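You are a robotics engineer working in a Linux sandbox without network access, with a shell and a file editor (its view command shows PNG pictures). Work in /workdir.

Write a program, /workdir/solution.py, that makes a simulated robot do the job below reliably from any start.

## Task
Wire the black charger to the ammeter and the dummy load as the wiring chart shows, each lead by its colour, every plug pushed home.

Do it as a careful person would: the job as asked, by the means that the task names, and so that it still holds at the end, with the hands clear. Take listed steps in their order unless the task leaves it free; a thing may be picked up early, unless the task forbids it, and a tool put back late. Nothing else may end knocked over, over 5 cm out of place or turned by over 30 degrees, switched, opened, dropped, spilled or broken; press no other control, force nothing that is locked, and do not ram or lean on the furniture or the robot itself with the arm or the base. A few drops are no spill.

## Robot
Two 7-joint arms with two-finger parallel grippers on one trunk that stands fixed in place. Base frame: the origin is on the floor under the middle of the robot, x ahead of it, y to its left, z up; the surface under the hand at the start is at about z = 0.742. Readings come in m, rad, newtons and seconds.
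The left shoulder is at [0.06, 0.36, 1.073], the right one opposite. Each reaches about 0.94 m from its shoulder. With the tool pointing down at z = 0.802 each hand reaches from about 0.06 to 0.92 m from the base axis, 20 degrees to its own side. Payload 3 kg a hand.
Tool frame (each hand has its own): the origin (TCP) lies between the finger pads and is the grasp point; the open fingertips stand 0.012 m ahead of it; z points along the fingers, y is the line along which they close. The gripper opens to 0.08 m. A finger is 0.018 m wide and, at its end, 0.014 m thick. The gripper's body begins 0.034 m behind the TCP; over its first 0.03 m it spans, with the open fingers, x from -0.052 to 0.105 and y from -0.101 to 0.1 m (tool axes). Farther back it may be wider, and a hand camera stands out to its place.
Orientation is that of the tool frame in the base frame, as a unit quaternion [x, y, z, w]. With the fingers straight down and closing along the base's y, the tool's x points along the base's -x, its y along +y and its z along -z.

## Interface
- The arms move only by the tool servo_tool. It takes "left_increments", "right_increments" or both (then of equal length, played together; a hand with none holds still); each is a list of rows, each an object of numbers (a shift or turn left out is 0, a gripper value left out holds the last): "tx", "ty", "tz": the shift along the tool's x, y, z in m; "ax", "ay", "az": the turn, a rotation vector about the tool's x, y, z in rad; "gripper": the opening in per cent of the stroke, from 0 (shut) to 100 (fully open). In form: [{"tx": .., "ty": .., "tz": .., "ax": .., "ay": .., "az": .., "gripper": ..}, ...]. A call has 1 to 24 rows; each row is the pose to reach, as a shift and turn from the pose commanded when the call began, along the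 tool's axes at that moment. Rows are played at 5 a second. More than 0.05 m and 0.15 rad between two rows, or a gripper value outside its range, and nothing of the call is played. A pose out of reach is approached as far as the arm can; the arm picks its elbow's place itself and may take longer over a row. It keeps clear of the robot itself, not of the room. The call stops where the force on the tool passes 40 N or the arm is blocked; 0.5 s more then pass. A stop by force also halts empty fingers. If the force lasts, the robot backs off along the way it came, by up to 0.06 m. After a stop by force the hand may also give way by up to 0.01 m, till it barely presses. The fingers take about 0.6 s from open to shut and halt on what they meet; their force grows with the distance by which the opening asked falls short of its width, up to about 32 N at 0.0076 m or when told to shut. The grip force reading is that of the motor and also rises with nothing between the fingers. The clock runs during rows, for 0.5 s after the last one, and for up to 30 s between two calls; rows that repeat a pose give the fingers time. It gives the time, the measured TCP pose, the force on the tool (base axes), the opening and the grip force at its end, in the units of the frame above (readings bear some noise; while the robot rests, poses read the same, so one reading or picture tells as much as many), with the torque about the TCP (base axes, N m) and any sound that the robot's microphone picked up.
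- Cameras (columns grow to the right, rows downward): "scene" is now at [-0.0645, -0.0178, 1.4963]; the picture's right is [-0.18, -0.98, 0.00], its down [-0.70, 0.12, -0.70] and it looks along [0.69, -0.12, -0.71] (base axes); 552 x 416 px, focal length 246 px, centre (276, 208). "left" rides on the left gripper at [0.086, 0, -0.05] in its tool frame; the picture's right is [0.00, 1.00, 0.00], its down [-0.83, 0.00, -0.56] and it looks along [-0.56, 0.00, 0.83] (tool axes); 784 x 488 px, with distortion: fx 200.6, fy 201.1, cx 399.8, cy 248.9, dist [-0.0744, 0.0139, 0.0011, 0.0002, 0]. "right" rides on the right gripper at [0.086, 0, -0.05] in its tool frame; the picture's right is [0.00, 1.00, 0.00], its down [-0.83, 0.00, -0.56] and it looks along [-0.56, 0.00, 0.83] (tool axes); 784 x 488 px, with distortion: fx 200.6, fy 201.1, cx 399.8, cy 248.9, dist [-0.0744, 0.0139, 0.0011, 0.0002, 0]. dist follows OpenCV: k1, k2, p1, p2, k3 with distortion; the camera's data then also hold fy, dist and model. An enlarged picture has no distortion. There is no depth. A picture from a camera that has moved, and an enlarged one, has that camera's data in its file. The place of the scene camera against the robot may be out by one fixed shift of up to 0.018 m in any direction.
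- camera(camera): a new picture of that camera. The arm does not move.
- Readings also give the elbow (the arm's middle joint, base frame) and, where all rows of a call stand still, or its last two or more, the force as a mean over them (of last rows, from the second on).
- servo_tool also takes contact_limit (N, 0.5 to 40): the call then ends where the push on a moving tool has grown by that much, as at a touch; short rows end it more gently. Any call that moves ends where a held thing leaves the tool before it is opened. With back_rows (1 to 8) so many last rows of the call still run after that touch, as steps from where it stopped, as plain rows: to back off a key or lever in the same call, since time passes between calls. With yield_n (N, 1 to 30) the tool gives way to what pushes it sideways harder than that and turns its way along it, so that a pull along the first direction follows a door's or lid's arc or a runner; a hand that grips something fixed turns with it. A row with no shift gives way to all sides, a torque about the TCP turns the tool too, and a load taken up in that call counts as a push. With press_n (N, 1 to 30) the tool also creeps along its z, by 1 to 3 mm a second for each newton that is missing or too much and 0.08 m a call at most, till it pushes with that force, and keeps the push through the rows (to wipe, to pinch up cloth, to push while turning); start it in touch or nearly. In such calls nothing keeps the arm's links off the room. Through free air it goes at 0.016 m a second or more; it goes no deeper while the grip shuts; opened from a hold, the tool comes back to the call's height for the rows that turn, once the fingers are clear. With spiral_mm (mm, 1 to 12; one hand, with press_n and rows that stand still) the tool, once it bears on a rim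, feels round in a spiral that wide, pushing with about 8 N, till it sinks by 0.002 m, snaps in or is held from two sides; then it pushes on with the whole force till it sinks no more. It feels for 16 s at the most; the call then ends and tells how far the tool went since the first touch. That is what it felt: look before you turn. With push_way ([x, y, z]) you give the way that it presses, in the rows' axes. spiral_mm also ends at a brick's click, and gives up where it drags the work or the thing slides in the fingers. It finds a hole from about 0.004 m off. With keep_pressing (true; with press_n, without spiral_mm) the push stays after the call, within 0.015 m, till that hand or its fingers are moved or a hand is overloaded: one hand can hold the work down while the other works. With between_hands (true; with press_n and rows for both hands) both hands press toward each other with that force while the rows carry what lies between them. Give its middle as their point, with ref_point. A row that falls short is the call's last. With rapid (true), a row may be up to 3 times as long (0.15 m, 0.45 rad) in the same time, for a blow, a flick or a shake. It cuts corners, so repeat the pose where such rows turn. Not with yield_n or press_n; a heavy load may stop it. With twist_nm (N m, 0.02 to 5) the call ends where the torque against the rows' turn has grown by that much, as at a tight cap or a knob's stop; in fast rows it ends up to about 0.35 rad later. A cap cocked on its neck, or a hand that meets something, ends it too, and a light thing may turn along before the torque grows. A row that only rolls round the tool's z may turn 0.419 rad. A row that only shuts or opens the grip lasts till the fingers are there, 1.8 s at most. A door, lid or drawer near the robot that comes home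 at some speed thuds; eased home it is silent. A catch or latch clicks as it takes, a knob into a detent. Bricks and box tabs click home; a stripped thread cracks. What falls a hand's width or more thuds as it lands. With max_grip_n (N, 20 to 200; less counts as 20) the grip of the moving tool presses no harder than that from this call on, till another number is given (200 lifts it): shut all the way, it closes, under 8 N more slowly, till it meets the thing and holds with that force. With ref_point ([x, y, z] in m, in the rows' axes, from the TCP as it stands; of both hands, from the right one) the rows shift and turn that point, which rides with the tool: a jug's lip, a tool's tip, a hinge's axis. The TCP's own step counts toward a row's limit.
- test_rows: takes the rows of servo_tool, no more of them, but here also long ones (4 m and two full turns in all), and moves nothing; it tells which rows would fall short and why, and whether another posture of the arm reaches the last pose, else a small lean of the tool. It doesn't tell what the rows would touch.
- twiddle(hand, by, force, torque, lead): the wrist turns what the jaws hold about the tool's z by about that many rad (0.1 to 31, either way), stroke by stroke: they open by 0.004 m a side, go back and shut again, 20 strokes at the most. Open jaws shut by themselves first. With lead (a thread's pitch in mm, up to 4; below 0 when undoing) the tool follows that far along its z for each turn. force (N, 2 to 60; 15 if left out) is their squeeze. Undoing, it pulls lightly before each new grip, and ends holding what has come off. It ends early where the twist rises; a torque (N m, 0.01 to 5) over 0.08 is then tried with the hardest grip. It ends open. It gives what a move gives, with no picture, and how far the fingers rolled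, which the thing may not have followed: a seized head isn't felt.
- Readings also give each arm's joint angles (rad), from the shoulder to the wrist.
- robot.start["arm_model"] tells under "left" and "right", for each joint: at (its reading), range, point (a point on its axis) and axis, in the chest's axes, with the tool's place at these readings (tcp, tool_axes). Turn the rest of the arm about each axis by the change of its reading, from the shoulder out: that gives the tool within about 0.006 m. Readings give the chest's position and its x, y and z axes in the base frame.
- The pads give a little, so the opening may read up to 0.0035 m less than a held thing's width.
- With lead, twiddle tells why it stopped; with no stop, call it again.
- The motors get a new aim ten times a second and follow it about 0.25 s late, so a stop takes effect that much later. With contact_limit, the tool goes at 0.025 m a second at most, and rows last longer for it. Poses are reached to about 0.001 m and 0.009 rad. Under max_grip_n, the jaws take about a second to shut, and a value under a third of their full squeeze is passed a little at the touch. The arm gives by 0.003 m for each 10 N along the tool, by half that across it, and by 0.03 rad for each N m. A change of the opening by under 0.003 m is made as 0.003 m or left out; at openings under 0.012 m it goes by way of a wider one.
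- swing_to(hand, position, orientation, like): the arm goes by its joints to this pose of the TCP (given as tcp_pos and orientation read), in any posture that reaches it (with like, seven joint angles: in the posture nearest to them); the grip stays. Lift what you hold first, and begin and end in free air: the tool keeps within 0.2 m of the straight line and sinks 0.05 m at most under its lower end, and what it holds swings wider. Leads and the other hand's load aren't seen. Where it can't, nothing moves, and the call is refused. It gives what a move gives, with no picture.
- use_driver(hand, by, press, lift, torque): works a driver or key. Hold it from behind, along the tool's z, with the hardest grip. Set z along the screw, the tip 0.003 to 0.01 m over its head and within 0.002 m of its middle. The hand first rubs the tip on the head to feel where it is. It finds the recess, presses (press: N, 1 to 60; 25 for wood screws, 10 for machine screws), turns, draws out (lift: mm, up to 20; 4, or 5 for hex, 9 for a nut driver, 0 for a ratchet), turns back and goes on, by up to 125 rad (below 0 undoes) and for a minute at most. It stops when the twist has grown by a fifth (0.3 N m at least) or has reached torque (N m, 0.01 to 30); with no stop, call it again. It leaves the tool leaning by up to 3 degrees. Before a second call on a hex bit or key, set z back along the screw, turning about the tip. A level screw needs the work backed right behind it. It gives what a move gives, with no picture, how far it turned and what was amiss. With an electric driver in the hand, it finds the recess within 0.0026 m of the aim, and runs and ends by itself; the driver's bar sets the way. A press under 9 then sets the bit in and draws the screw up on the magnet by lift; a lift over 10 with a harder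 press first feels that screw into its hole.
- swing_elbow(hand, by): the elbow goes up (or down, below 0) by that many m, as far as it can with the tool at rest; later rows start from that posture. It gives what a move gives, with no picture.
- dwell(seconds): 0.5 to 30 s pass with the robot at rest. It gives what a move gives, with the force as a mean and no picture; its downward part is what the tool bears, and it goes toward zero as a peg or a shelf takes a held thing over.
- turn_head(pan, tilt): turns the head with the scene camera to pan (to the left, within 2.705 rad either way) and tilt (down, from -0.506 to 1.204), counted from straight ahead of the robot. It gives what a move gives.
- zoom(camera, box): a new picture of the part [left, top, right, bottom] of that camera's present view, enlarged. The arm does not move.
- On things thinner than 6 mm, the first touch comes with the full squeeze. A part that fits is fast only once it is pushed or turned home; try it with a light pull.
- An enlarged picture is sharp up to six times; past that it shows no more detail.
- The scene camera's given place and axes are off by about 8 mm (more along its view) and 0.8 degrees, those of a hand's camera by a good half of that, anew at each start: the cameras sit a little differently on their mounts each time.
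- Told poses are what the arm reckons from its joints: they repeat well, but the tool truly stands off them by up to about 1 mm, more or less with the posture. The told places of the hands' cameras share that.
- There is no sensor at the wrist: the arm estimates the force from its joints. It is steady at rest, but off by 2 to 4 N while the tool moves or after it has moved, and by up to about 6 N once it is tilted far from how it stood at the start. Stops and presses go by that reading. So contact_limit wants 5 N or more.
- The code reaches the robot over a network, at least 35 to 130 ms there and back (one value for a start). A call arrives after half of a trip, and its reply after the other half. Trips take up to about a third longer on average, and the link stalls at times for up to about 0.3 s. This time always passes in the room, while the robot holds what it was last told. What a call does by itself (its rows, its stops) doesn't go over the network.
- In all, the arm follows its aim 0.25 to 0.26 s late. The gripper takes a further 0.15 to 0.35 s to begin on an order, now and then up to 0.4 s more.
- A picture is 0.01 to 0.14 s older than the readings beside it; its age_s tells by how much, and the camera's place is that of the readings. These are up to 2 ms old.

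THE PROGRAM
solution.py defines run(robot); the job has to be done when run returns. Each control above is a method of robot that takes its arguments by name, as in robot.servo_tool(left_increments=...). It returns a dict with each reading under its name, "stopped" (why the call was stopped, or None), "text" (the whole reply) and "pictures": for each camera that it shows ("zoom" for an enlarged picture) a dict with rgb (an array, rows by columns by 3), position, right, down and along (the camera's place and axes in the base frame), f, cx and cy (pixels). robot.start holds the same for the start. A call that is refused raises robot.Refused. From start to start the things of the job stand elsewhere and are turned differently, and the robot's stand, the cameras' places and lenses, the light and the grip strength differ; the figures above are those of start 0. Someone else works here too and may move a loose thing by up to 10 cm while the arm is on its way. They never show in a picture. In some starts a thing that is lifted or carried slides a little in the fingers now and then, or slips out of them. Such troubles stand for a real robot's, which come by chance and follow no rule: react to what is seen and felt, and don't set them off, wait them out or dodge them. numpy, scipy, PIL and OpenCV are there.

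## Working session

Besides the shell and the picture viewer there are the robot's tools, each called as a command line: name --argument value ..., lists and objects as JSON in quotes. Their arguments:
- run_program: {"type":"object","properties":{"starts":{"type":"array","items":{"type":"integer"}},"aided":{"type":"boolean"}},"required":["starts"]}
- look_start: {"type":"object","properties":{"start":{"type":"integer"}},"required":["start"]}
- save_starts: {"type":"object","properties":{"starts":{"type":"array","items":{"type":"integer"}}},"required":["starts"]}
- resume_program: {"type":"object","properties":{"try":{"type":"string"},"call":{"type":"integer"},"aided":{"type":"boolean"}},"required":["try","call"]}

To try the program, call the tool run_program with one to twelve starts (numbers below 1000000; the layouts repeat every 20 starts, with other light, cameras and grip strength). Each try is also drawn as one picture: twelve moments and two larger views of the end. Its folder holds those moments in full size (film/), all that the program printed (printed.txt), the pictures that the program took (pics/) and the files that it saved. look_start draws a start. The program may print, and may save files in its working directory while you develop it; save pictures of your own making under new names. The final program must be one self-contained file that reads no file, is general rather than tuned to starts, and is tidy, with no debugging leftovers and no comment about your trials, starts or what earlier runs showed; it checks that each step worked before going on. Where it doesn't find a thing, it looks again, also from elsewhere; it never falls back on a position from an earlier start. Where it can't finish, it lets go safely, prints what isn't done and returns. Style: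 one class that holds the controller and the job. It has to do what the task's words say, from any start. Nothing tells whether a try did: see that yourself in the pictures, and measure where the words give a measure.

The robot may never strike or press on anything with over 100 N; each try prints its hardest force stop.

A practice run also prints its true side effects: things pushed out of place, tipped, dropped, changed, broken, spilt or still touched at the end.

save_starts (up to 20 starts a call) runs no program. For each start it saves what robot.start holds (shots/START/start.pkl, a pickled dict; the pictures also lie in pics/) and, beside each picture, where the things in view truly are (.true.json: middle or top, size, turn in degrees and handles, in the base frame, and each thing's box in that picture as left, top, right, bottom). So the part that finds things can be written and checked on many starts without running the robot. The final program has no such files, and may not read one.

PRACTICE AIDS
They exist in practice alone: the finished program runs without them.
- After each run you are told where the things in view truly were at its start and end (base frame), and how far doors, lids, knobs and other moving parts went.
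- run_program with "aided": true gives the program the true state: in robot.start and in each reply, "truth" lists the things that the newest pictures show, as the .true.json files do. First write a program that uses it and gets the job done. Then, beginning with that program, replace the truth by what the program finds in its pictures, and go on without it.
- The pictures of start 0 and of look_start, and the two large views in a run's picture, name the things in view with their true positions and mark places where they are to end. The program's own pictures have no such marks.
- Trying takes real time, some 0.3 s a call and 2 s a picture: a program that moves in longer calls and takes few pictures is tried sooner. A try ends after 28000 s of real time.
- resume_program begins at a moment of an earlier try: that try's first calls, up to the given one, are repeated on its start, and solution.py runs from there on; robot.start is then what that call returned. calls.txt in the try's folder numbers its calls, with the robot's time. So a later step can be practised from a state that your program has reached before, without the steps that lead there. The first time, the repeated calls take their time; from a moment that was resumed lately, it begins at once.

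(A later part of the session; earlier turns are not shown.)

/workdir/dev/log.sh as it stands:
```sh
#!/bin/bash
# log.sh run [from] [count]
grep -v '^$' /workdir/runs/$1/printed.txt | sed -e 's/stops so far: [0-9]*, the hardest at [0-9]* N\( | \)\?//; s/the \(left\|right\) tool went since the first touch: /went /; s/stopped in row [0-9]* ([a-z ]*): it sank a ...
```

```bash
cd /workdir; sed -n 1,420p dev/p_job.py
```

```text
    # ------------------------------------------------------------------ survey

    def camera_pose(self, hand, at, yaw, tilt):
        """The tool's pose that puts the hand's camera at a point."""
        pose = np.array([*at, yaw, tilt, 0.0])
        return self.shifted(pose, -self.axes_of(pose) @ self.nominal_at[hand])

    def panel_line(self):
        """The x of the fixed panels and the y of the middle of the three cases."""
        return self.places["ammeter"][0], (self.places["charger"][1] + self.places["load"][1]) / 2

    def find_devices(self):
        for hand, x, y in (("right", 0.36, 0.0), ("right", 0.46, -0.12), ("left", 0.36, 0.16), ("left", 0.48, 0.24), ("right", 0.28, 0.0)):
            self.travel(hand, self.camera_pose(hand, (x, y, TABLE + 0.30), 0, rad(15)), opening=0.08)
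            self.balance_white(self.picture(hand))
            view = self.close_up(hand, [(x + 0.3, y + dy, TABLE + SOCKET_HEIGHT) for dy in (-0.33, 0.33)], 0.03)
            for device in DEVICES:
                place = None if device in self.places else self.spot_device(view, device)
                if place is not None:
                    self.places[device] = place
            if len(self.places) == len(DEVICES):
                return
        raise Setback("not found: " + ", ".join(d for d in DEVICES if d not in self.places))

    def sight_rings(self, view, places, reach):
        """Where the free sockets of the devices at about the given places show in a picture."""
        sightings = []
        for device, place in places.items():
            yaw = place[3]
            for colour in DEVICES[device].sockets:
                near = self.socket(device, colour, place)
                ray = near - self.eye(view)[0]
                distance = np.linalg.norm(ray)
                if (device, colour) in self.seated or ray @ self.heading(yaw) < 0.45 * distance:
                    continue
                point, score = self.find_ring(view, near, yaw, reach)
                if score > 0.45:
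                    sightings.append(Rec(view=view, device=device, colour=colour, point=point, pixel=self.project(view, point),
                                         metres=distance / view.focal[0], error=0.0002 + 0.3 * distance / view.focal[0]))
        return sightings

    def adjust(self, sightings):
        """Fits the devices' places and the errors of the camera mounts to all sightings of the rings."""
        before = np.concatenate([self.mount[hand] for hand in HANDS] + [self.places[device] for device in DEVICES])
        prior = np.append(np.zeros(12), before[12:])
        spread = np.array(([0.004] * 3 + [0.01] * 3) * 2 + [0.03, 0.03, 0.002, 0.2] * 3)

        def unpack(z):
            x = prior + z * spread
            return dict(zip(HANDS, x[:12].reshape(2, 6))), dict(zip(DEVICES, x[12:].reshape(3, 4)))

        def residual(z):
            mounts, places = unpack(z)
            misses = [(self.project(s.view, self.socket(s.device, s.colour, places[s.device]), mounts[s.view.hand]) - s.pixel)
                      * s.metres / s.error for s in sightings]
            heights = [(place[2] - TABLE - SOCKET_HEIGHT) / 0.0007 for place in places.values()]
            return np.concatenate([*misses, heights, z])

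        self.mount, self.places = unpack(least_squares(residual, (before - prior) / spread, loss="soft_l1", max_nfev=25).x)

    def calibrate(self):
        """Each hand looks at the sockets from several sides, which gives their places and its camera's error."""
        sightings = []
        for hand, devices in (("right", ("ammeter", "load")), ("left", ("ammeter", "charger"))):
            x = min(self.places[device][0] for device in devices)
            y = np.mean([self.places[device][1] for device in devices])
            own = 0
            for back, aside, height, yaw, tilt in ((0.25, 0, 0.28, 0, 0), (0.14, 0.1, 0.2, -50, 0), (0.21, 0, 0.09, 0, 25),
                                                   (0.19, -0.1, 0.13, 35, 20), (0.13, 0, 0.2, 0, -15)):
                pose = self.camera_pose(hand, (x - back, y + SIDE[hand] * aside, TABLE + height), SIDE[hand] * rad(yaw), rad(tilt))
                while self.within_reach(hand, pose) is None or self.clearance(pose, 0.08) < 0.02:
                    pose = self.shifted(pose, [-0.02, SIDE[hand] * 0.015, 0.005])
                self.travel(hand, pose, opening=0.08)
                view = self.picture(hand)
                if not own:
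                    self.balance_white(view)
                seen = self.sight_rings(view, self.places, 0.014 if own < 12 else 0.008)
                own += len(seen)
                sightings += seen
                self.adjust(sightings)
            if own < 10:
                raise Setback(f"the {hand} camera saw too few sockets")

    def sight_charger(self, hand):
        """The loose charger's present place, from its free sockets, or None if none of them shows."""
        if all(("charger", colour) in self.seated for colour in DEVICES["charger"].sockets):
            return None
        place = self.places["charger"]
        view = self.close_up(hand, place[:3], 0.13)
        seen = self.sight_rings(view, {"charger": place}, 0.012)
        if not seen:
            found = self.spot_device(view, "charger")
            if found is None:
                return None
            place = np.array([*found[:2], place[2], found[3]])
            seen = self.sight_rings(view, {"charger": place}, 0.012)
        spread = np.array([0.02, 0.02, 0, 0.03])

        def residual(z):
            misses = [(self.project(view, self.socket("charger", s.colour, place + z * spread)) - s.pixel) * s.metres / 0.0005 for s in seen]
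            return np.concatenate([*misses, z])

        return place + least_squares(residual, np.zeros(4), loss="soft_l1").x * spread

    def look_round(self, attempt=0):
        """Looks over the bench from above and lists the plugs that are still to be wired."""
        hand = self.watcher
        x, y = self.panel_line()
        back, aside, height = ((0.24, 0, 0.33), (0.2, 0.17, 0.29), (0.2, -0.17, 0.29), (0.3, 0, 0.29), (0.16, 0, 0.27))[attempt % 5]
        pose = self.camera_pose(hand, (x - back, y + aside + SIDE[hand] * 0.03, TABLE + height), 0, rad(-5))
        if self.within_reach(hand, pose) is None:
            hand = self.watcher = HANDS[1 - HANDS.index(hand)]
        self.park(HANDS[1 - HANDS.index(hand)])
        self.unwind(hand)
        self.travel(hand, pose, opening=0.08, step=0.048)
        seen = self.sight_charger(hand)
        if seen is not None:
            self.places["charger"] = seen
        halves = [self.close_up(hand, [(x + dx, y + side * dy, TABLE) for dx, dy in ((-0.31, -0.03), (-0.31, 0.34), (0.07, 0.4))], 0.005)
                  for side in (-1, 1)]
        self.bench = self.top_view([self.picture(hand), *halves], (x - 0.1, y), (0.26, 0.5))
        self.seated = {socket for socket in self.seated if not self.came_out(*socket)}
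        self.loose = [plug for colour in CHART if self.free_sockets(colour) for plug in self.likely_plugs(colour)]

    def came_out(self, device, colour):
        """Whether a socket that had its plug shows empty again."""
        plug = self.seated_plug(device, colour)
        view = self.best_view(plug.at)
        return self.body_shows(view, plug) < 0.3 and self.find_ring(view, plug.at, plug.yaw, 0.005)[1] > 0.45

    def likely_plugs(self, colour):
        """The loose plugs of a lead: what shows now, and what was seen before and may be half hidden now."""
        found = self.find_plugs(colour)
        for plug in found:
            if plug.doubt > 0.25:
                plug.doubt += 0.2 * sum(c == colour and np.linalg.norm(at - self.middle(plug)) < 0.012 for c, at in self.mirages)
        for old in [plug for plug in self.loose if plug.colour == colour]:
            same = [plug for plug in found if np.linalg.norm(self.middle(plug) - self.middle(old)) < 0.008]
            shows = self.body_shows(self.best_view(old.at), old)
            if not same and shows > 0.5:
                old.doubt, old.sure = max(old.doubt, 0.4), False
                found.append(old)
            elif same and old.sure and same[0].doubt > 0.25 and shows > 0.55:
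                found = [old if plug is same[0] else plug for plug in found]
        return sorted((plug for plug in found if plug.doubt < 0.6), key=lambda p: p.doubt)[:len(self.free_sockets(colour))]

    # ------------------------------------------------------------------ planning

    def grip_pose(self, plug, tilt, reverse=False):
        """The pose that grips a lying plug."""
        height = 0.012 * np.cos(tilt) + 0.009 * abs(np.sin(tilt)) + GRIP_LIFT
        back = BODY / 2 + (GRIP_BACK - BODY / 2) * tilt / rad(28) * (-1 if reverse else 1)
        at = plug.at - back * self.heading(plug.yaw)
        return np.array([at[0], at[1], TABLE + height, plug.yaw + np.pi * reverse, tilt, 0.0])

    def hold_of(self, plug, pose):
        """How a plug lies in the hand: how far its shoulder is ahead of and above the tool's middle when
        the plug is level, and the tilt that the tool then has."""
        offset = plug.at - pose[:3]
        return np.array([offset @ self.heading(pose[3]), offset[2], pose[4]])

    def holding_pose(self, hold, at, yaw, roll=0.0):
        """The tool's pose that brings a held plug's shoulder level to a point."""
        offset = Rotation.from_euler("ZX", [yaw, roll]).apply([hold[0], 0, hold[1]])
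        return np.array([*(at - offset), yaw, hold[2], roll])

    def seat_pose(self, hand, hold, device, colour, seated=None, least_room=0.0015):
        """The pose at which a held plug is home, rolled as far as the neighbours require, or None."""
        others = (self.seated if seated is None else seated) - {(device, colour)}
        best, best_score = None, -np.inf
        for roll in (0, 8, -8, 16, -16, 23, -23, 29, -29, 34, -34, 38, -38):
            pose = self.within_reach(hand, self.holding_pose(hold, self.socket(device, colour), self.places[device][3], rad(roll)))
            if pose is not None:
                room = self.clearance(pose, 0.021, seated=others)
                score = min(room, 0.005) - abs(roll) * 2e-5
                if room > least_room and score > best_score:
                    best, best_score = pose, score
                if room > 0.005:
                    break
        return best

    def finger_clutter(self, pose):
        """The share of the open fingers' landing places that cables cover."""
        along, across = np.meshgrid(np.linspace(-0.012, 0.012, 13), np.r_[-0.028:-0.011:0.002, 0.012:0.029:0.002])
        points = pose[:3] + along[..., None] * self.heading(pose[3]) + across[..., None] * self.heading(pose[3] + np.pi / 2)
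        return self.clutter(points).mean()

    def grip_fits(self, hand, plug, tilt, reverse=False, ignore=(), room=0.004):
        """The grip pose if the arm reaches it and the hand has room on its way down, else None."""
        pose = self.within_reach(hand, self.grip_pose(plug, tilt, reverse))
        if pose is None or any(self.clearance(self.shifted(pose, UP * z), GRIP_OPEN, (plug, *ignore)) < room for z in (0, 0.02, 0.04)):
            return None
        return pose

    def grips(self, plug, ignore=(), room=0.004):
        """All ways to take hold of a plug, whether or not it can then be wired."""
        for hand, reverse, tilt in product(HANDS, (False, True), rad(np.array([8, 25, -20]))):
            pose = self.grip_fits(hand, plug, tilt, reverse, ignore, room)
            if pose is not None:
                yield hand, tilt, reverse, pose

    def nearest_case(self, point):
        """The distance of a point from the nearest case, and that case's yaw."""
        return min((self.case_distance(device, point), place[3]) for device, place in self.places.items())

    def gap(self, plug, other):
        """The least distance between the axes of two plugs."""
        one, two = (self.along(p, np.linspace(-PIN, BODY + TAIL, 8)) for p in (plug, other))
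        return np.linalg.norm(one[:, None] - two, axis=-1).min()

    @staticmethod
    def moved(plug, shift):
        return Rec(colour=plug.colour, at=plug.at + shift, yaw=plug.yaw)

    def in_the_way(self, spot, plug):
        """Whether a plug that is put on a spot lies where another one still has to be raked out."""
        for other in self.stuck:
            room, yaw = self.nearest_case(self.middle(other))
            lane = [self.moved(other, -s * self.heading(yaw)) for s in np.arange(0, OPEN_GROUND - room + 0.01, 0.02)]
            if other is not plug and any(self.gap(spot, place) < 0.04 for place in lane):
                return True
        return False

    def seat_fits(self, socket, seated):
        holds = [np.array([GRIP_BACK, -0.008 - GRIP_LIFT, rad(tilt)]) for tilt in (27, 31)]
        return any(self.seat_pose(hand, hold, *socket, seated) is not None for hold in holds for hand in HANDS)

    def obstructs(self, socket):
        """Whether a plug in this socket would leave the hand no room at one that is still free."""
        return any(not self.seat_fits(other, self.seated | {socket}) and self.seat_fits(other, self.seated)
                   for other in self.free_sockets() if other != socket)

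    def direct_moves(self, plug, devices, ignore=()):
        """The ways to take a plug from where it lies straight to a socket."""
        for device, hand in product(devices, HANDS):
            for tilt in (rad(27), rad(22), rad(31), rad(15)):
                pose = self.grip_fits(hand, plug, tilt, ignore=ignore)
                seat = None if pose is None else self.seat_pose(hand, self.hold_of(plug, pose), device, plug.colour)
                if seat is not None:
                    strain = max(self.stretch(hand, p)[0] for p in (pose, seat))
                    cost = (10 * max(strain - 0.64, 0) + 0.3 * abs(pose[3] - seat[3]) + abs(seat[5]) + 3 * self.finger_clutter(pose)
                            + 3 * np.linalg.norm((seat - pose)[:3]) + 4 * self.nearest_case(plug.at)[0])
                    yield Rec(act=self.wire, plug=plug, hand=hand, tilt=tilt, reverse=False, device=device, cost=cost, path=[pose, seat])
                    break

    def staging_moves(self, plug, devices):
        """The ways to lay a plug down elsewhere so that it can be wired from there."""
        x, y = self.panel_line()
        anchors = [self.socket(*key) for key in self.seated if key[1] == plug.colour]
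        grips = list(self.grips(plug))
        spots = []
        for back, aside, yaw in product(np.arange(0.08, 0.22, 0.02), np.arange(-0.3, 0.31, 0.03), rad(np.arange(-66, 67, 22))):
            spot = Rec(colour=plug.colour, at=np.array([x - back, y + aside, TABLE + PLUG_HALF]), yaw=yaw)
            if grips and np.linalg.norm(spot.at - plug.at) > 0.03 and all(np.linalg.norm(spot.at - at) < LEAD_REACH for at in anchors):
                ground = spot.at + np.mgrid[-0.05:0.025:0.004, -0.03:0.031:0.004, 0:1].reshape(3, -1).T @ self.plug_axes(yaw).T
                spot.cost = (8 * self.clutter(ground).mean() + 2 * np.linalg.norm(spot.at - plug.at)
                             + 0.1 * abs(self.wrap(yaw - plug.yaw)) + 0.05 * abs(yaw) + 0.05 * self.random.random())
                spots.append(spot)
        count = 0
        for spot in sorted(spots, key=lambda s: s.cost)[:300]:
            for hand, tilt, reverse, pose in [] if self.in_the_way(spot, plug) else grips:
                down = self.grip_fits(hand, spot, tilt, reverse, ignore=(plug,), room=0.008)
                if down is not None and abs(down[3] - pose[3]) < rad(200):
                    if any(self.stretch(m.hand, m.path[0])[0] < 0.675 for m in self.direct_moves(spot, devices, ignore=(plug,))):
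                        count += 1
                        yield Rec(act=self.relay, plug=plug, hand=hand, tilt=tilt, reverse=reverse, path=[pose, down],
                                  cost=spot.cost + 3 * self.finger_clutter(pose))
                    break
            if count >= 4:
                return

    def rake_entry(self, hand, plug, point, way, yaw, wanted):
        """Where the shut fingertips can come down beyond a point, as near to the wanted gap as there is room for.
        Gives the poses of the descent and the gap, or None."""
        for gap, tilt in product(np.arange(wanted, 0.001, -0.002), rad(np.array([12, 20, 27, 33]))):
            heel = 0.012 * np.sin(tilt) + 0.009 * np.cos(tilt) * (way @ self.heading(yaw))
            at = point - (gap + 0.014 * abs(way @ self.heading(yaw + np.pi / 2))) * way - heel * self.heading(yaw)
            height = 0.012 * np.cos(tilt) + 0.009 * np.sin(tilt) + 0.001
            start = self.within_reach(hand, np.array([at[0], at[1], TABLE + height, yaw, tilt, 0]))
            if start is None or self.clearance(start, 0, (plug,)) < 0.0015:
                continue
            descent = [self.shifted(start, 0.015 * UP - s * self.axes_of(start)[:, 2]) for s in (0.05, 0.033, 0.017, 0)]
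            if all(self.clearance(pose, 0, (plug,)) > 0.0015 for pose in descent):
                return [descent[0], descent[-1], start], gap
        return None

    def raking_moves(self, plug, devices):
        """The ways to shove a plug, or tow it by its cable, to where it can be gripped. Each names the plug
        that it would run into, if any."""
        yaw = self.nearest_case(self.middle(plug))[1]
        others = [other for other in self.loose if other is not plug]
        cable = self.trace_cable(plug)
        handles = [(self.along(plug, back), self.heading(plug.yaw), gap) for back, gap in ((0.023, 0.016), (0.046, 0.01))]
        handles += [(b, b - a, 0.01) for a, b in zip(cable, cable[1:])]
        for turn in rad(np.array([180, 155, 205, 130, 230, 90, 270, 45, 315, 0])):
            way = self.heading(yaw + turn)
            ends = []
            for length in np.arange(0.03, 0.155, 0.015):
                spot = self.moved(plug, length * way)
                if spot.at[0] > self.panel_line()[0] - 0.25 and next(self.grips(spot, self.loose, 0.012), None):
                    lane = [self.moved(plug, s * way) for s in np.arange(0.015, length, 0.015)]
                    blocker = next((other for other in others if self.gap(spot, other) < 0.04
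                                    or any(self.gap(place, other) < min(0.022, self.gap(plug, other) - 0.002) for place in lane)), None)
                    ends.append((2 * length + 0.5 * self.in_the_way(spot, plug) + (blocker is not None), length, blocker))
            if not ends:
                continue
            cost, length, blocker = min(ends, key=lambda end: end[0])
            for hand, (point, line, wanted) in product(HANDS, handles):
                entry = self.rake_entry(hand, plug, point, way, yaw, wanted) if abs(way @ line) < 0.82 * np.linalg.norm(line) else None
                if entry is not None:
                    descent, gap = entry
                    slack = max(np.linalg.norm(point - plug.at) - 0.03, 0)
                    end = self.shifted(descent[-1], (gap - 0.5 * wanted + length + 0.6 * slack) * way)
                    if self.within_reach(hand, end) is not None and all(
                            self.clearance(pose, 0, self.loose) > 0.0015 for pose in self.between([descent[-1], end], 0.015, 1)):
                        ground = descent[-1][:3] + np.mgrid[-0.008:0.009:0.002, -0.014:0.015:0.002, 0:1].reshape(3, -1).T
                        yield Rec(act=self.rake, plug=plug, hand=hand, path=[descent[-1], end], descent=descent, blocker=blocker,
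                                  cost=cost + 0.15 * abs(turn - np.pi) + 3 * slack + 0.6 * (1 - gap / wanted) + self.clutter(ground).mean()
                                  + self.stretch(hand, descent[-1])[0] + 0.25 * self.setbacks_at(plug) * self.random.random())

    def setbacks_at(self, plug):
        return sum(colour == plug.colour and np.linalg.norm(at - plug.at) < 0.015 for colour, at in self.failures)

    def best_move(self, kind, plugs, devices, patience):
        """The cheapest move of a kind that the arm can follow, leaving out plugs at which too many have failed."""
        moves = [move for plug in plugs if self.setbacks_at(plug) < patience for move in kind(plug, devices)]
        for move in sorted(moves, key=lambda m: m.cost + 0.3 * self.setbacks_at(m.plug))[:8]:
            self.park(HANDS[1 - HANDS.index(move.hand)])
            path = [self.shifted(pose, UP * z) for pose in move.path for z in (0.07, 0, 0.07)]
            if self.arm_follows(move.hand, path[:-1]):
                return move
        return None

    def freeing_move(self, plugs):
        """Rakes a plug into the open, or first lays aside another that is in the way of that."""
        move = self.best_move(self.raking_moves, plugs, None, 7)
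        if move and move.blocker:
            devices = [device for device, _ in self.free_sockets(move.blocker.colour)]
            return self.best_move(self.staging_moves, [move.blocker], devices, 2) or move
        return move

    def next_move(self):
        """While no plugs stand in the way, all loose ones are brought into the open. Then they are wired lead by
        lead, from the panels toward the robot: straight to a socket if that can be done, else by way of a better spot."""
        def room(plug):
            return self.nearest_case(self.middle(plug))[0]

        self.stuck = [plug for plug in self.loose if not next(self.grips(plug, self.loose), None)]
        for plug in sorted(self.stuck, key=room, reverse=True):
            move = self.freeing_move([plug])
            if move:
                return move
        harmless = [socket for socket in self.free_sockets() if not self.obstructs(socket)]
        leads = {plug.colour: [p for p in self.loose if p.colour == plug.colour] for plug in self.loose}
        order = sorted(leads, key=lambda c: (min(p.doubt for p in leads[c]) > 0.35, len(self.free_sockets(c)), min(map(room, leads[c]))))
        for sockets in (harmless, self.free_sockets()):
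            for colour in order:
                devices = [device for device, c in sockets if c == colour]
                move = devices and (self.best_move(self.direct_moves, leads[colour], devices, 2)
                                    or self.best_move(self.staging_moves, leads[colour], devices, 3) or self.freeing_move(leads[colour]))
                if move:
                    return move
        return None

    # ------------------------------------------------------------------ handling

    def look_down_on(self, hand, point, yaw, margin, opening):
        """A close picture of a point from above."""
        pose = self.camera_pose(hand, point + 0.17 * UP, yaw, rad(-5))
        for _ in range(12):
            if self.within_reach(hand, pose) is not None and self.clearance(pose, opening) > 0.015:
                self.travel(hand, self.within_reach(hand, pose), opening=opening)
                return self.close_up(hand, point, margin)
            pose = self.shifted(pose, [-0.015, SIDE[hand] * 0.008, 0.003])
        raise Setback("there is no view from above")

    def landing(self, plug, pose):
        """How far along a plug the fingers come down so as to miss the cables; from there they slide to the grip."""
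        def cost(offset):
            path = [self.shifted(pose, s * self.heading(plug.yaw)) for s in np.linspace(0, offset, 4)]
            if min(self.clearance(p, GRIP_OPEN, (plug,)) for p in path) < 0.002:
                return np.inf
            chance = 0.03 * self.setbacks_at(plug) * self.random.random()
            return self.finger_clutter(path[-1]) + (0.6 if offset < 0 else 1.2) * abs(offset) + chance

        return min(np.arange(-8, 8) * 0.005, key=cost)

    def inspect(self, hand, plug, yaw, tolerance):
        """Corrects a plug's place from a close picture; it is a setback if the plug is farther off than a tolerance."""
        middle = self.middle(plug)
        view = self.look_down_on(hand, middle, yaw, 0.06, GRIP_OPEN)
        self.bench = self.top_view([view], middle, (0.075, 0.075))
        near = [p for p in self.find_plugs(plug.colour) if p.doubt < 0.55 and np.linalg.norm(self.middle(p) - middle) < 0.025]
        seen = self.refine_plug(view, near[0]) if near else None
        if seen is None:
            self.mirages.append((plug.colour, middle))
            self.loose = [other for other in self.loose if other is not plug]
            raise Setback(f"no {plug.colour} plug lies where one seemed to be")
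        off = np.linalg.norm(seen.at - plug.at)
        plug.at, plug.yaw, plug.doubt, plug.sure = seen.at, seen.yaw, min(plug.doubt, 0.2), True
        if off > tolerance:
            raise Setback(f"the {plug.colour} plug doesn't lie as it was seen")

    def pick(self, move):
        """Looks at the plug once more from close by, grips it and tells how it lies in the hand."""
        hand, plug = move.hand, move.plug
        self.watcher = hand
        self.inspect(hand, plug, move.path[0][3], 0.015)
        pose = self.grip_fits(hand, plug, move.tilt, move.reverse, room=0.0015)
        if pose is None:
            raise Setback(f"there is no room to grip the {plug.colour} plug")
        offset = self.landing(plug, pose)
        down = self.shifted(pose, offset * self.heading(plug.yaw))
        self.travel(hand, self.shifted(down, UP * 0.045))
        self.move(hand, self.shifted(down, UP * 0.018), step=0.02)
        self.settle(hand, self.shifted(down, UP * 0.018))
        if self.move(hand, down, step=0.004, touch=7):
            if self.here(hand)[2] > pose[2] + 0.003:
                raise Setback(f"something is in the way of the fingers at the {plug.colour} plug")
            pose = self.raised(pose, max(pose[2], self.here(hand)[2] + 0.0005))
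```

```bash
cd /workdir; sed -n 420,600p dev/p_job.py; cat dev/tail_dev.py dev/s.sh
```

```text
            pose = self.raised(pose, max(pose[2], self.here(hand)[2] + 0.0005))
        if np.abs(self.here(hand) - pose)[:3].max() > 0.001:
            self.move(hand, pose, step=0.005, touch=10)
        if self.grip(hand, 0) or not self.holds_plug(hand):
            raise Setback(f"the fingers didn't close on the {plug.colour} plug")
        self.loose = [other for other in self.loose if other is not plug]
        hold = self.hold_of(plug, self.here(hand))
        self.back_out(hand, plug)
        return hold

    def back_out(self, hand, plug):
        """Draws a gripped plug backward along the bench, so that a cable lying across it slides off over the pin."""
        path = [self.shifted(self.here(hand), 0.003 * UP)]
        for _ in range(5):
            pose = self.shifted(path[-1], 0.0005 * UP - 0.01 * self.heading(plug.yaw))
            tail = self.along(plug, BODY + TAIL + 0.01 * len(path))
            if self.clearance(pose, 0.013) < 0.003 or self.within_reach(hand, pose) is None or self.nearest_case(tail)[0] < 0.01:
                break
            path.append(pose)
        self.move(hand, *path)

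    def holds_plug(self, hand):
        return 0.0105 < self.opening(hand) < 0.0148 and self.reading[hand + "_grasp_force"] > 10

    def carry(self, hand, goal):
        now = self.here(hand)
        path = self.route(hand, now, goal, 0.013)
        self.move(hand, self.raised(now, min(now[2] + 0.02, path[0][2])), *path, step=0.022)
        if not self.holds_plug(hand):
            raise Setback("the plug slipped out of the fingers")

    def measure_hold(self, hand, hold):
        """A carried plug may have slid in the fingers, so its lie is read off a close picture."""
        at, axes = self.held_plug(self.tool(hand), hold)
        seen, score = self.read_hold(self.close_up(hand, at + axes @ [CHAMFER - BODY, 0, 0], 0.013), hold)
        if score < 0.9:
            return hold
        if abs(seen[2] - hold[2]) > rad(16) or abs(seen[0] - GRIP_BACK) > 0.009:
            raise Setback("the plug has slid too far in the fingers")
        return seen

    def let_go(self, hand):
        """Opens the fingers and draws them off along their own line, then upward."""
        self.grip(hand, 0.022)
        clear = self.shifted(self.here(hand), -0.035 * self.tool(hand)[1][:, 2])
        self.move(hand, clear, self.shifted(clear, [-0.01, 0, 0.04]), step=0.018)

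    def lay_down(self, hand, pose):
        self.carry(hand, self.shifted(pose, UP * 0.015))
        self.move(hand, pose, step=0.004, touch=6)
        self.let_go(hand)

    def relay(self, move):
        self.pick(move)
        self.lay_down(move.hand, move.path[1])

    def push_home(self, hand, seat, rest):
        """Finds the socket and pushes harder and harder till the plug snaps home. Pushing a little downward
        too helps to keep a loose case in its place."""
        ahead = self.heading(seat[3])

        def depth():
            return (self.here(hand) - seat)[:3] @ ahead

        self.feel_in(hand, ahead)
        entered = 0.002 - PIN < depth() < 0.001 and np.linalg.norm(np.cross((self.here(hand) - seat)[:3], ahead)) < 0.006
        for forward, down in ((12, 0), (22, 2), (29, 4), (31, 7), (33, 9), (34, 10), (35, 10)):
            if self.snapped() or not entered or depth() > 0.008 or (forward > 25 and depth() < -0.009):
                break
            self.lean(hand, forward * ahead - down * UP, rest)
        home = self.snapped()
        self.ease(hand, rest)
        if entered and not home and abs(depth()) < 0.0025:
            before = depth()
            self.lean(hand, -8 * ahead, rest)
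            home = before - depth() < 0.001
            self.ease(hand, rest)
        return home

    def wire(self, move):
        hand, socket = move.hand, (move.device, move.plug.colour)
        hold = self.pick(move)
        seat = move.path[1]
        ahead = self.heading(seat[3])
        ready = self.shifted(seat, 0.06 * (UP - ahead))
        self.carry(hand, ready)
        if move.device == "charger":
            seen = self.sight_charger(hand)
            if seen is not None and np.linalg.norm((seen - self.places["charger"])[:2]) > 0.012:
                raise Setback("the charger has been moved")
        for _ in range(2):
            hold = self.measure_hold(hand, hold)
            seat = self.seat_pose(hand, hold, *socket, least_room=-0.001)
            if seat is None:
                raise Setback(f"the hand has no room at the {socket[1]} socket of the {socket[0]}")
            before = self.shifted(seat, -(PIN + 0.005) * ahead)
            self.move(hand, self.shifted(before, -0.015 * ahead + 0.01 * UP), self.shifted(before, -0.012 * ahead), step=0.018)
            self.move(hand, before, step=0.004, touch=10)
            self.settle(hand, before)
            home = self.push_home(hand, seat, self.force(hand))
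            if move.device == "charger":
                self.places["charger"][:3] += np.clip((self.here(hand) - seat)[:3] @ ahead - 0.001, 0, 0.012) * ahead
            if home:
                self.seated.add(socket)
                self.let_go(hand)
                return
            self.move(hand, self.shifted(self.here(hand), -0.025 * ahead), step=0.005)
            self.move(hand, ready, step=0.018)
        raise Setback(f"the {socket[1]} plug didn't go into the {socket[0]}")

    def rake(self, move):
        hand, (start, end) = move.hand, move.path
        self.watcher = hand
        if move.plug.doubt > 0.35 and not move.plug.sure:
            self.inspect(hand, move.plug, start[3], 0.005)
        self.failures.append((move.plug.colour, move.plug.at))
        self.travel(hand, move.descent[0], opening=0)
        if self.move(hand, move.descent[1], step=0.006, touch=8):
            self.move(hand, move.descent[0], step=0.015)
            raise Setback(f"something is in the way of the fingers over the {move.plug.colour} plug")
        self.settle(hand, move.descent[1])
        if self.move(hand, start, step=0.003, touch=6) and self.here(hand)[2] > start[2] + 0.002:
            poses = self.between([self.here(hand), self.raised(end, self.here(hand)[2])], 0.006, 0.1)
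            self.servo(hand, self.rows(hand, poses[:24]), press_n=5, push_way=(self.tool(hand)[1].T @ -UP).tolist())
        else:
            self.move(hand, self.raised(end, max(end[2], self.here(hand)[2])), step=0.005, touch=12)
        now = self.shifted(self.here(hand), 0.008 * (start - end)[:3] / np.linalg.norm((start - end)[:3]))
        self.move(hand, self.shifted(now, 0.003 * UP), self.shifted(now, 0.02 * UP), self.shifted(now, 0.06 * UP), step=0.02)

    def recover(self):
        """Puts down whatever a hand still holds and lifts both hands clear."""
        for hand in HANDS:
            now = self.here(hand)
            if 0.002 < self.opening(hand) < 0.02 and now[2] > TABLE + 0.025:
                goal = now * [1, 1, 1, 1, 1, 0]
                goal[0] = min(goal[0], self.panel_line()[0] - 0.12)
                with suppress(*self.troubles):
                    self.move(hand, goal, step=0.02, touch=15)
                    self.move(hand, self.raised(goal, TABLE + 0.019), step=0.004, touch=6)
            elif now[2] > TABLE + 0.16:
                continue
            with suppress(*self.troubles):
                self.let_go(hand)

    def work(self):
        """Looks, makes the best move and looks again, till all plugs show in their sockets or nothing helps."""
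        looks = 0
        for _ in range(60):
            move = None
            try:
                self.look_round(looks)
                if not self.free_sockets():
                    return
                move = self.next_move()
                looks = 0 if move else looks + 1
                if move:
                    move.act(move)
            except self.troubles as trouble:
                print("Trying again:", trouble)
                if move:
                    self.failures.append((move.plug.colour, move.plug.at))
                else:
                    looks += 1
                self.recover()
            if looks > 6:
                return

    def run(self):
        try:
            self.find_devices()
            self.calibrate()
            self.work()
        except self.troubles as trouble:
            print("Giving up:", trouble)
        for hand in HANDS:
            with suppress(*self.troubles):
                self.park(hand)
        for device, colour in self.free_sockets():
            print(f"Not done: the {colour} lead isn't plugged into the {device}.")


import pickle, time, traceback
np.set_printoptions(precision=4, suppress=True, linewidth=220)
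class Dev(Wiring):
    nv = 0; truth = []; extra = {}
    def log(self, *a): print('[%6.1f]' % self.reading['time_s'], *a, flush=True)
    def keep(self, tag, view, **extra):
        Dev.nv += 1
        d = dict(view.__dict__); d['rgb'] = cv2.imencode('.png', view.rgb.astype(np.uint8)[..., ::-1])[1].tobytes()
        pickle.dump(dict(view=d, mount=dict(self.mount), white=dict(self.white), mat_light=dict(self.mat_light), places=dict(self.places), seated=set(self.seated), truth=self.truth,
                         nominal=(self.nominal_at, self.nominal_axes), reading={k: v for k, v in self.reading.items() if k.startswith(('left', 'right'))}, **extra, **self.extra), open('v%03d_%s.pkl' % (Dev.nv, tag), 'wb'))
    def picture(self, hand):
        v = super().picture(hand); self.keep(self.tag, v); return v
    def close_up(self, hand, points, margin):
        v = super().close_up(hand, points, margin); self.keep(self.tag + 'Z', v, points=points); return v
    def __init__(self, robot):
        outer = self
        class R:
            Refused = robot.Refused; start = robot.start
            def __getattr__(s, n):
                def f(**k):
                    r = getattr(robot, n)(**k)
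                    if n in ('camera', 'zoom'): outer.truth = r.get('truth', [])
                    if n == 'test_rows' and 'fall short' in r['text']: outer.log('   test:', r['text'][:150])
                    if n == 'swing_to': outer.log('   swing', r[k['hand'] + '_joint angles'])
                    if n == 'servo_tool':
                        ex = [x for x in r['text'].split('\n') if not x.startswith(('left', 'right', 'chest', 'head', 'time'))]
                        if ex: outer.log('   *', ' | '.join(x.split('; the commanded')[0][:110] for x in ex))
                    return r
                return f
        self.tag = 'x'
        super().__init__(R())
    def true_plugs(self, colour): return [t for t in self.truth if t['name'] == colour + ' banana plug']
    def err(self, p):
        T = self.true_plugs(p.colour); c = p.at - 0.0115 * self.heading(p.yaw)
        return min(((c - t['centre']) for t in T), key=np.linalg.norm)[:2] * 1000 if T else np.zeros(2)
    def find_devices(self):
        self.tag = 'dev'; super().find_devices(); self.log('devices', self.places)
    def calibrate(self):
        self.tag = 'cal'; super().calibrate(); self.log('calibrated', self.places, self.mount)
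        S = self.S; r = np.array([(self.project(s.view, self.socket(s.device, s.colour)) - s.pixel) * s.metres * 1000 for s in S])
        self.log('  n', len(S), 'rms mm', np.sqrt((r ** 2).mean(0)), 'max', np.abs(r).max())
    def adjust(self, S): self.S = S; super().adjust(S)
    def look_round(self, attempt=0):
        self.tag = 'ov'; super().look_round(attempt)
        self.log('look', attempt, ' '.join('%s(%.3f,%.3f,%d|%.2f e%.0f)' % (p.colour[0], *p.at[:2], np.degrees(p.yaw), p.doubt, np.linalg.norm(self.err(p))) for p in self.loose),
                 [(t['centre'], t['yaw']) for t in self.truth if t['name'] == 'tested charger'])
    def next_move(self):
        t = time.time(); m = super().next_move()
        if m: self.log('MOVE', m.act.__name__, m.plug.colour, m.hand, getattr(m, 'device', ''), 'c%.2f' % m.cost, [np.r_[p[:2].round(3), np.degrees(p[3:]).round()].tolist() for p in m.path], 'v%d' % Dev.nv, 'stuck', ''.join(p.colour[0] for p in self.stuck), '%.0fs' % (time.time() - t))
        else: self.log('no move', 'v%d' % Dev.nv)
        return m
    def inspect(self, hand, plug, yaw, tol):
        self.tag = 'pick'; self.extra = dict(plug=dict(plug.__dict__)); super().inspect(hand, plug, yaw, tol)
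    def pick(self, move):
        self.colour = move.plug.colour; h = super().pick(move)
        self.log('  picked', 'err', self.err(move.plug).round(1), 'hold', h * [1000, 1000, 57.3], 'w', self.opening(move.hand), 'grip', self.reading[move.hand + '_grasp_force'])
        return h
    def landing(self, plug, pose):
        o = super().landing(plug, pose); self.log('  landing %.3f clutter %.2f' % (o, self.finger_clutter(pose))); return o
    def true_hold(self, hand, colour):
        pose = self.here(hand); T = self.true_plugs(colour)
        if not T: return None
        t = min(T, key=lambda t: np.linalg.norm(t['centre'] - pose[:3])); pitch = rad(t['tilt'] - 90)
        F = Rotation.from_euler('ZX', [pose[3], pose[5]]).as_matrix(); c = F.T @ (t['centre'] - pose[:3]); pitch /= np.cos(pose[5])
        sh = c + 0.0115 * np.array([np.cos(pitch), 0, np.sin(pitch)])
        return np.array([sh[0] * np.cos(pitch) + sh[2] * np.sin(pitch), -sh[0] * np.sin(pitch) + sh[2] * np.cos(pitch), pose[4] - pitch]), c[1]
    def measure_hold(self, hand, hold):
        self.tag = 'hold'; self.extra = dict(hold=hold, colour=self.colour); K = np.array([1000, 1000, 57.3])
        h = super().measure_hold(hand, hold); th = self.true_hold(hand, self.colour)
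        self.log('  hold', (hold * K).round(1), '>', (h * K).round(1), 'err', th and ((h - th[0]) * K).round(1), 'w', self.opening(hand))
        return h
    def lean(self, hand, push, rest):
        super().lean(hand, push, rest); F = Rotation.from_euler('Z', self.seat[3]).as_matrix()
        self.leans.append('%.0f/%.0f@%.1f' % (*(F.T @ (rest - self.force(hand)))[:2], (F.T @ (self.here(hand) - self.seat)[:3])[0] * 1000))
    def push_home(self, hand, seat, rest):
        self.seat, self.leans = seat, []; home = super().push_home(hand, seat, rest); F = Rotation.from_euler('Z', seat[3]).as_matrix()
        self.log('  INSERT', home, (F.T @ (self.here(hand) - seat)[:3] * 1000).round(1), ' '.join(self.leans))
        return home
    def run(self):
        super().run(); self.log('END seated', len(self.seated))

def run(robot):
    try: Dev(robot).run()
    except KeyboardInterrupt: pass
    except Exception: print('\n'.join(l for l in traceback.format_exc().split('\n') if '^' not in l and '~~' not in l))
    print('\n' * 3000 + 'end')
#!/bin/bash
# short log
X="${X:-landing\|went.*sank\|swing\|picked\|] look\|] devices\|calibrated\|rms\|heard: snap *$}" W=${W:-150} /workdir/dev/log.sh "$@" | sed 's/^\[ *\([0-9]*\)[.0-9]*\]/\1/; s/, /,/g'
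```

```bash
cd /workdir; sed -n 1,300p dev/p_vision.py
```

```text
    # ------------------------------------------------------------------ pictures

    def view_of(self, hand, picture):
        """A hand camera's picture with the pose that the arm tells for it."""
        axes = np.stack([picture[k] for k in ("right", "down", "along")], 1)
        return Rec(hand=hand, rgb=np.asarray(picture["rgb"], np.float32),
                   told_at=np.array(picture["position"], float), told_axes=Rotation.from_matrix(axes).as_matrix(),
                   focal=np.array([picture["f"], picture.get("fy", picture["f"])]),
                   centre=np.array([picture["cx"], picture["cy"]]),
                   dist=np.array(picture.get("dist", np.zeros(5)), float), opening=self.opening(hand))

    def eye(self, view, mount=None):
        """Place and axes of the camera, corrected by the measured error of its mount."""
        mount = self.mount[view.hand] if mount is None else mount
        return (view.told_at + view.told_axes @ mount[:3],
                view.told_axes @ Rotation.from_rotvec(mount[3:]).as_matrix())

    def project(self, view, points, mount=None):
        at, axes = self.eye(view, mount)
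        q = (np.asarray(points, float) - at) @ axes
        depth = np.maximum(q[..., 2], 0.25 * np.hypot(q[..., 0], q[..., 1]) + 1e-6)
        x, y = q[..., 0] / depth, q[..., 1] / depth
        k1, k2, p1, p2, k3 = view.dist
        r2 = x * x + y * y
        gain = 1 + r2 * (k1 + r2 * (k2 + r2 * k3))
        u = x * gain + 2 * p1 * x * y + p2 * (r2 + 2 * x * x)
        v = y * gain + p1 * (r2 + 2 * y * y) + 2 * p2 * x * y
        return np.stack([u, v], -1) * view.focal + view.centre - 0.5

    def point_at_height(self, view, pixel, z):
        at, axes = self.eye(view)
        flat = (np.asarray(pixel, float) + 0.5 - view.centre) / view.focal
        x, y = cv2.undistortPointsIter(flat.reshape(1, 1, 2), np.eye(3), view.dist, None, None, (3, 50, 1e-9))[0, 0]
        ray = axes @ [x, y, 1.0]
        return at + ray * (z - at[2]) / min(ray[2], -1e-3)

    def tool_in(self, view):
        """The tool's pose at the moment of a picture."""
        axes = view.told_axes @ self.nominal_axes[view.hand].T
        return view.told_at - axes @ self.nominal_at[view.hand], axes

    def standing_things(self, view):
        """Mask of the pixels that the cases and the seated plugs cover."""
        solids = []
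        for device, place in self.places.items():
            width, depth, height = DEVICES[device].size
            corners = np.stack(np.meshgrid([0, depth], np.linspace(-width / 2, width / 2, 4), [0, height]), -1).reshape(-1, 3)
            solids.append(np.append(place[:2], TABLE) + corners @ self.plug_axes(place[3]).T)
        for plug in (self.seated_plug(*key) for key in self.seated):
            solids.append(plug.at + (np.vstack(self.plug_solids()[:2]) * [1, 1.2, 1.2]) @ self.plug_axes(plug.yaw).T)
        return self.silhouettes(view, solids)

    def silhouettes(self, view, solids):
        mask = np.zeros(view.rgb.shape[:2], np.uint8)
        for solid in solids:
            cv2.fillConvexPoly(mask, cv2.convexHull(np.round(self.project(view, solid)).astype(np.int32)), 1)
        return mask

    def own_parts(self, view):
        """Mask of the pixels that the hand's own fingers and body cover."""
        at, axes = self.tool_in(view)
        half = view.opening / 2
        parts = [[(x, y, -0.034) for x in (-0.02, 0.02) for y in np.linspace(-0.1, 0.1, 9)]
                 + [(0.03, y, -0.09) for y in (-0.1, 0, 0.1)]]
        for side in (-1, 1):
            parts.append([(x, side * (half + y), z) for x in (-0.011, 0.011) for y in (-0.001, 0.016) for z in (0.013, -0.012)])
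            parts.append([(x, side * (half + y), z) for x in (-0.012, 0.012)
                          for y, z in ((0.004, -0.01), (0.017, -0.005), (0.004, -0.036), (0.03, -0.036))])
        return self.silhouettes(view, [at + np.array(part) @ axes.T for part in parts])

    def sample(self, view, points):
        """The colours in which a grid of points appears, and which of the points are in sight."""
        pixels = self.project(view, points).astype(np.float32)
        rgb = cv2.remap(view.rgb, pixels, None, cv2.INTER_LINEAR, borderMode=cv2.BORDER_REPLICATE)
        hidden = cv2.remap(self.own_parts(view), pixels, None, cv2.INTER_NEAREST, borderValue=1)
        return rgb, hidden == 0

    def tint(self, view, rgb, colour):
        """How strongly each pixel has a lead's colour, from 0 to 1."""
        r, g, b = np.moveaxis(rgb * self.white[view.hand], -1, 0)
        total = r + g + b + 25
        if colour == "red":
            strength = (r - np.maximum(g, b) - 0.8 * np.abs(g - b)) / total / 0.32
        elif colour == "yellow":
            strength = (np.minimum(r, 1.15 * g) - b - 2 * np.maximum(r - 1.4 * g, 0) - 2 * np.maximum(g - r, 0)) / total / 0.32
        else:
            strength = (g - np.maximum(r, b)) / total / 0.2
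        return np.clip(strength, 0, 1)

    def balance_white(self, view):
        """Takes the grey mat under the hand as neutral."""
        at, _ = self.eye(view)
        grid = np.stack(np.meshgrid(np.linspace(0.38, 0.58, 60), at[1] + np.linspace(-0.15, 0.15, 60), TABLE), -1)[:, :, 0]
        rgb, seen = self.sample(view, grid)
        mat = np.median(rgb[seen], axis=0)
        self.white[view.hand] = np.clip(mat.mean() / mat, 0.8, 1.25).astype(np.float32)
        self.mat_light[view.hand] = float(mat.mean())

    # ------------------------------------------------------------------ devices

    @staticmethod
    def heading(yaw):
        return np.array([np.cos(yaw), np.sin(yaw), 0.0])

    def socket(self, device, colour, place=None):
        """Middle of a socket's mouth; a device's place is x, y, z of its panel's middle and its yaw."""
        place = self.places[device] if place is None else place
        return place[:3] + DEVICES[device].sockets[colour] * self.heading(place[3] + np.pi / 2)

    def ring_blobs(self, view, colour):
        """Points at socket height where a patch of about a ring's size and colour shows."""
        mask = (self.tint(view, cv2.GaussianBlur(view.rgb, (0, 0), 0.6), colour) > 0.4) & (self.own_parts(view) == 0)
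        _, _, stats, centres = cv2.connectedComponentsWithStats(mask.astype(np.uint8))
        points = []
        for (_, _, width, _, area), centre in zip(stats[1:], centres[1:]):
            point = self.point_at_height(view, centre, TABLE + SOCKET_HEIGHT)
            across = np.linalg.norm(self.point_at_height(view, centre + [width, 0], point[2]) - point)
            if area >= 4 and 0.008 < across < 0.026 and 0.4 < point[0] < 1.0 and abs(point[1]) < 0.65:
                points.append(point)
        return points

    def find_ring(self, view, near, yaw, reach):
        """The best concentric pattern on a panel near a point: its middle and how clean it is (0 to 1)."""
        step = 0.0002 if reach < 0.006 else 0.0003
        side = self.heading(yaw + np.pi / 2)
        edge = int(0.0098 / step)
        ticks = np.arange(-int(reach / step) - edge, int(reach / step) + edge + 1) * step
        rgb, seen = self.sample(view, near + ticks[None, :, None] * side + ticks[:, None, None] * UP)
        rgb = np.sqrt(rgb)
        radius = np.hypot(*np.mgrid[-edge:edge + 1, -edge:edge + 1]) * step

        def sums(image, kernel):
            return cv2.filter2D(image, -1, kernel.astype(np.float32))[edge:-edge, edge:-edge]

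        disc = radius < 0.0098
        mean_part = (sums(rgb, disc) ** 2).sum(-1) / disc.sum()
        spread = sums((rgb ** 2).sum(-1), disc) - mean_part
        bounds = (0, 0.0021, 0.0031, RING_RADIUS, 0.0098)
        zones = [(radius >= a) & (radius < b) for a, b in zip(bounds, bounds[1:])]
        explained = sum((sums(rgb, zone) ** 2).sum(-1) / zone.sum() for zone in zones) - mean_part
        score = explained / (spread + 0.01 * disc.sum())
        score[sums((~seen).astype(np.float32), radius < RING_RADIUS) > 0.5] = 0
        row, col = np.unravel_index(score.argmax(), score.shape)
        if min(row, col) == 0 or max(row, col) == len(score) - 1:
            return near, 0.0

        def peak(a, b, c):
            return 0.5 * (a - c) / min(a - 2 * b + c, -1e-9)

        middle = (len(score) - 1) / 2
        across = col - middle + peak(*score[row, col - 1:col + 2])
        up = row - middle + peak(*score[row - 1:row + 2, col])
        return near + step * (across * side + up * UP), float(score[row, col])

    def spot_device(self, view, device):
        """A device's place from the pattern of its coloured rings, or None."""
        sockets = DEVICES[device].sockets
        first, second = [c for c in sockets if c != "black"]
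        best, best_score = None, 0.4
        for a in self.ring_blobs(view, first):
            for b in self.ring_blobs(view, second):
                yaw = np.arctan2(b[0] - a[0], a[1] - b[1])
                if abs(np.linalg.norm(a - b) - (sockets[first] - sockets[second])) > 0.007 or abs(yaw) > rad(45):
                    continue
                middle = (a + b) / 2 - (sockets[first] + sockets[second]) / 2 * self.heading(yaw + np.pi / 2)
                place = np.append(middle, yaw)
                score = min(self.find_ring(view, self.socket(device, c, place), yaw, 0.005)[1] for c in (first, second))
                if score > best_score:
                    best, best_score = place, score
        return best

    # ------------------------------------------------------------------ plugs

    @staticmethod
    def plug_solids():
        """Corner points of a plug's body, tail and pin, with x along the pin."""
        def section(x, half, flat):
            return [(x, s * a, t * b) for s in (-1, 1) for t in (-1, 1) for a, b in ((half, flat), (flat, half))]

        body = (section(0, FLAT, FLAT) + section(-CHAMFER, PLUG_HALF, FLAT)
                + section(CHAMFER - BODY, PLUG_HALF, FLAT) + section(-BODY, FLAT, FLAT))
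        tail = section(-BODY, 0.004, 0.0017) + section(-BODY - TAIL, 0.0026, 0.0011)
        pin = section(0, 0.002, 0.0008) + section(PIN, 0.002, 0.0008)
        return np.array(body), np.array(tail), np.array(pin)

    def outline_distance(self, view, solid, pixels):
        """How many pixels outside the outline of a convex solid each pixel lies (negative inside)."""
        corners = self.project(view, solid)
        hull = corners[cv2.convexHull(corners.astype(np.float32), returnPoints=False)[:, 0]]
        edges = np.roll(hull, -1, 0) - hull
        normals = np.stack([edges[:, 1], -edges[:, 0]], 1) / (np.linalg.norm(edges, axis=1, keepdims=True) + 1e-9)
        return (pixels @ normals.T - (hull * normals).sum(1)).max(1)

    def fit_plug(self, view, colour, at, yaw):
        """Fits the outline of a lying plug to a picture, leaving out what other leads hide. The plug that it
        gives has a doubt: the share of it that doesn't match."""
        solids = self.plug_solids()
        start, spread = np.array([*at[:2], yaw]), np.array([0.005, 0.005, 0.3])
        free = self.own_parts(view) == 0
        plug = Rec(colour=colour, at=np.array([*at[:2], TABLE + PLUG_HALF]), yaw=yaw, doubt=1.0, sure=False)
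        ground = self.ground_light(view, plug)
        scale = view.focal[0] / max((at - self.eye(view)[0]) @ self.eye(view)[1][:, 2], 0.02)
        z = np.zeros(3)

        def outside(z, solid, pixels):
            x = start + z * spread
            return self.outline_distance(view, [x[0], x[1], TABLE + PLUG_HALF] + solid @ self.plug_axes(x[2]).T, pixels)

        for blur in (0.0015, 0.0005):
            corners = self.project(view, plug.at + np.vstack(solids) @ self.plug_axes(plug.yaw).T)
            low = np.maximum(corners.min(0) - 0.01 * scale, 0).astype(int)
            high = np.minimum(corners.max(0) + 0.01 * scale, np.array(free.shape[::-1]) - 1).astype(int)
            if (high - low).min() < 6:
                return plug
            soft = max(blur * scale, 0.6)
            layers = self.own_and_other(view, view.rgb[low[1]:high[1], low[0]:high[0]], colour, ground)
            stride = max(1, int(0.0008 * scale))
            pixels = np.stack(np.meshgrid(np.arange(low[0], high[0], stride), np.arange(low[1], high[1], stride)), -1).reshape(-1, 2)
            body, tail, pin, cable = (outside(z, solid, pixels) / scale for solid in (*solids, solids[1] * [1, 1.5, 1.5] - [TAIL + 0.002, 0, 0]))
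            near = np.minimum(body, tail)
            keep = (near < 0.0015 + 3 * blur) & ((np.minimum(pin, cable) > 0) | (near < 0)) & free[pixels[:, 1], pixels[:, 0]]
            if (near[keep] < 0).sum() < max(0.4 * (near < 0).sum(), 12):
                return plug
            pixels = pixels[keep]
            shown, other = (cv2.GaussianBlur(layer, (0, 0), max(soft - 0.5, 0.3))[::stride, ::stride].reshape(-1)[keep] for layer in layers)
            weight = np.clip(1 - 2 * other, 0, 1)

            def cover(z):
                return 0.5 - 0.5 * np.tanh(np.minimum(outside(z, solids[0], pixels), outside(z, solids[1], pixels)) / soft * 0.8)

            def residual(z):
                return np.append((cover(z) - shown) * weight * 30 / np.sqrt(len(shown)), 0.3 * z)

            z = least_squares(residual, z + 1e-3, jac=self.slope(residual), max_nfev=12).x
            plug.at[:2], plug.yaw = start[:2] + z[:2] * spread[:2], self.wrap(start[2] + z[2] * spread[2])
        covered = cover(z)
        plug.doubt = float((np.abs(covered - shown) @ weight + 0.4 * covered @ (1 - weight)) / (covered.sum() + 1e-6))
        return plug

    @staticmethod
    def slope(function, step=0.01):
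        """Jacobian of a function by forward differences of a fixed size."""
        def jacobian(z):
            here = function(z)
            return np.stack([(function(z + step * e) - here) / step for e in np.eye(len(z))], 1)
        return jacobian

    def likeness(self, view, rgb, colour, ground):
        """Like tint, but black too, which is judged against the brightness of the ground around it."""
        if colour != "black":
            return np.clip((self.tint(view, rgb, colour) - 0.15) / 0.7, 0, 1)
        light = (rgb * self.white[view.hand]).max(-1)
        coloured = np.max([self.tint(view, rgb, c) for c in CHART if c != "black"], 0)
        return (np.clip((0.62 - light / (ground + 1)) / 0.24, 0, 1) * np.clip(2 - 4 * coloured, 0, 1)).astype(np.float32)

    def own_and_other(self, view, rgb, colour, ground):
        """How far pixels have one lead's colour, and how far they have that of another lead instead."""
        shown = {c: self.likeness(view, rgb, c, ground) for c in CHART}
        own = shown.pop(colour)
        return own, np.maximum(np.max(list(shown.values()), 0) - own, 0)

    @staticmethod
    def plug_axes(yaw, pitch=0.0):
        return Rotation.from_euler("ZY", [yaw, -pitch]).as_matrix()

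    def along(self, plug, back):
        """The point of a plug's axis that lies so far behind its shoulder."""
        return plug.at - np.multiply.outer(back, self.heading(plug.yaw))

    def middle(self, plug):
        return self.along(plug, BODY / 2)

    def top_view(self, views, middle, half):
        """The bench seen from straight above, a millimetre to a cell; later views take the place of earlier ones.
        For each cell it holds the likeness to each lead's colour, and how far anything covers the bench."""
        xs, ys = (middle[k] + np.arange(-half[k], half[k], 0.001) for k in (0, 1))
        grid = np.stack(np.meshgrid(xs, ys, TABLE + 0.005, indexing="ij"), -1)[:, :, 0]
        rgb, seen = self.sample(views[0], grid)
        for view in views[1:]:
            sharper, within = self.sample(view, grid)
            rgb[within] = sharper[within]
        seen &= cv2.remap(self.standing_things(views[0]), self.project(views[0], grid).astype(np.float32), None, cv2.INTER_NEAREST) == 0
        light = cv2.GaussianBlur((rgb * self.white[views[0].hand]).max(-1), (0, 0), 1.5)
        ground = cv2.morphologyEx(light, cv2.MORPH_CLOSE, cv2.getStructuringElement(cv2.MORPH_ELLIPSE, (29, 29)))
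        shown = {colour: self.likeness(views[0], rgb, colour, ground) * seen for colour in CHART}
        bare = seen & (ground > 0.35 * np.median(ground[seen]))
        clutter = np.where(bare, np.minimum(2 * np.max(list(shown.values()), 0), 1), 0.5)
        return Rec(views=views, corner=grid[0, 0], rgb=rgb, seen=seen, shown=shown, clutter=clutter)

    def clutter(self, points):
        """How far cables or other things cover some points of the bench, from 0 to 1."""
        cells = np.clip(np.round((points - self.bench.corner)[..., :2] * 1000).astype(int), 0, np.array(self.bench.clutter.shape) - 1)
        return self.bench.clutter[cells[..., 0], cells[..., 1]]

    def follow_cable(self, view, colour, start, yaw):
        """The direction, near a yaw, in which a thin line of a colour leaves a point, and how clear it is (0 to 1)."""
        angles, lengths = np.meshgrid(yaw + rad(np.arange(-72, 73, 3)), np.linspace(0.006, 0.03, 13))
        along = np.stack([np.cos(angles), np.sin(angles), 0 * angles], -1)
        (left, _), (line, seen), (right, _) = (self.sample(view, start + lengths[..., None] * along + aside * np.cross(UP, along))
                                               for aside in (-0.005, 0, 0.005))
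```

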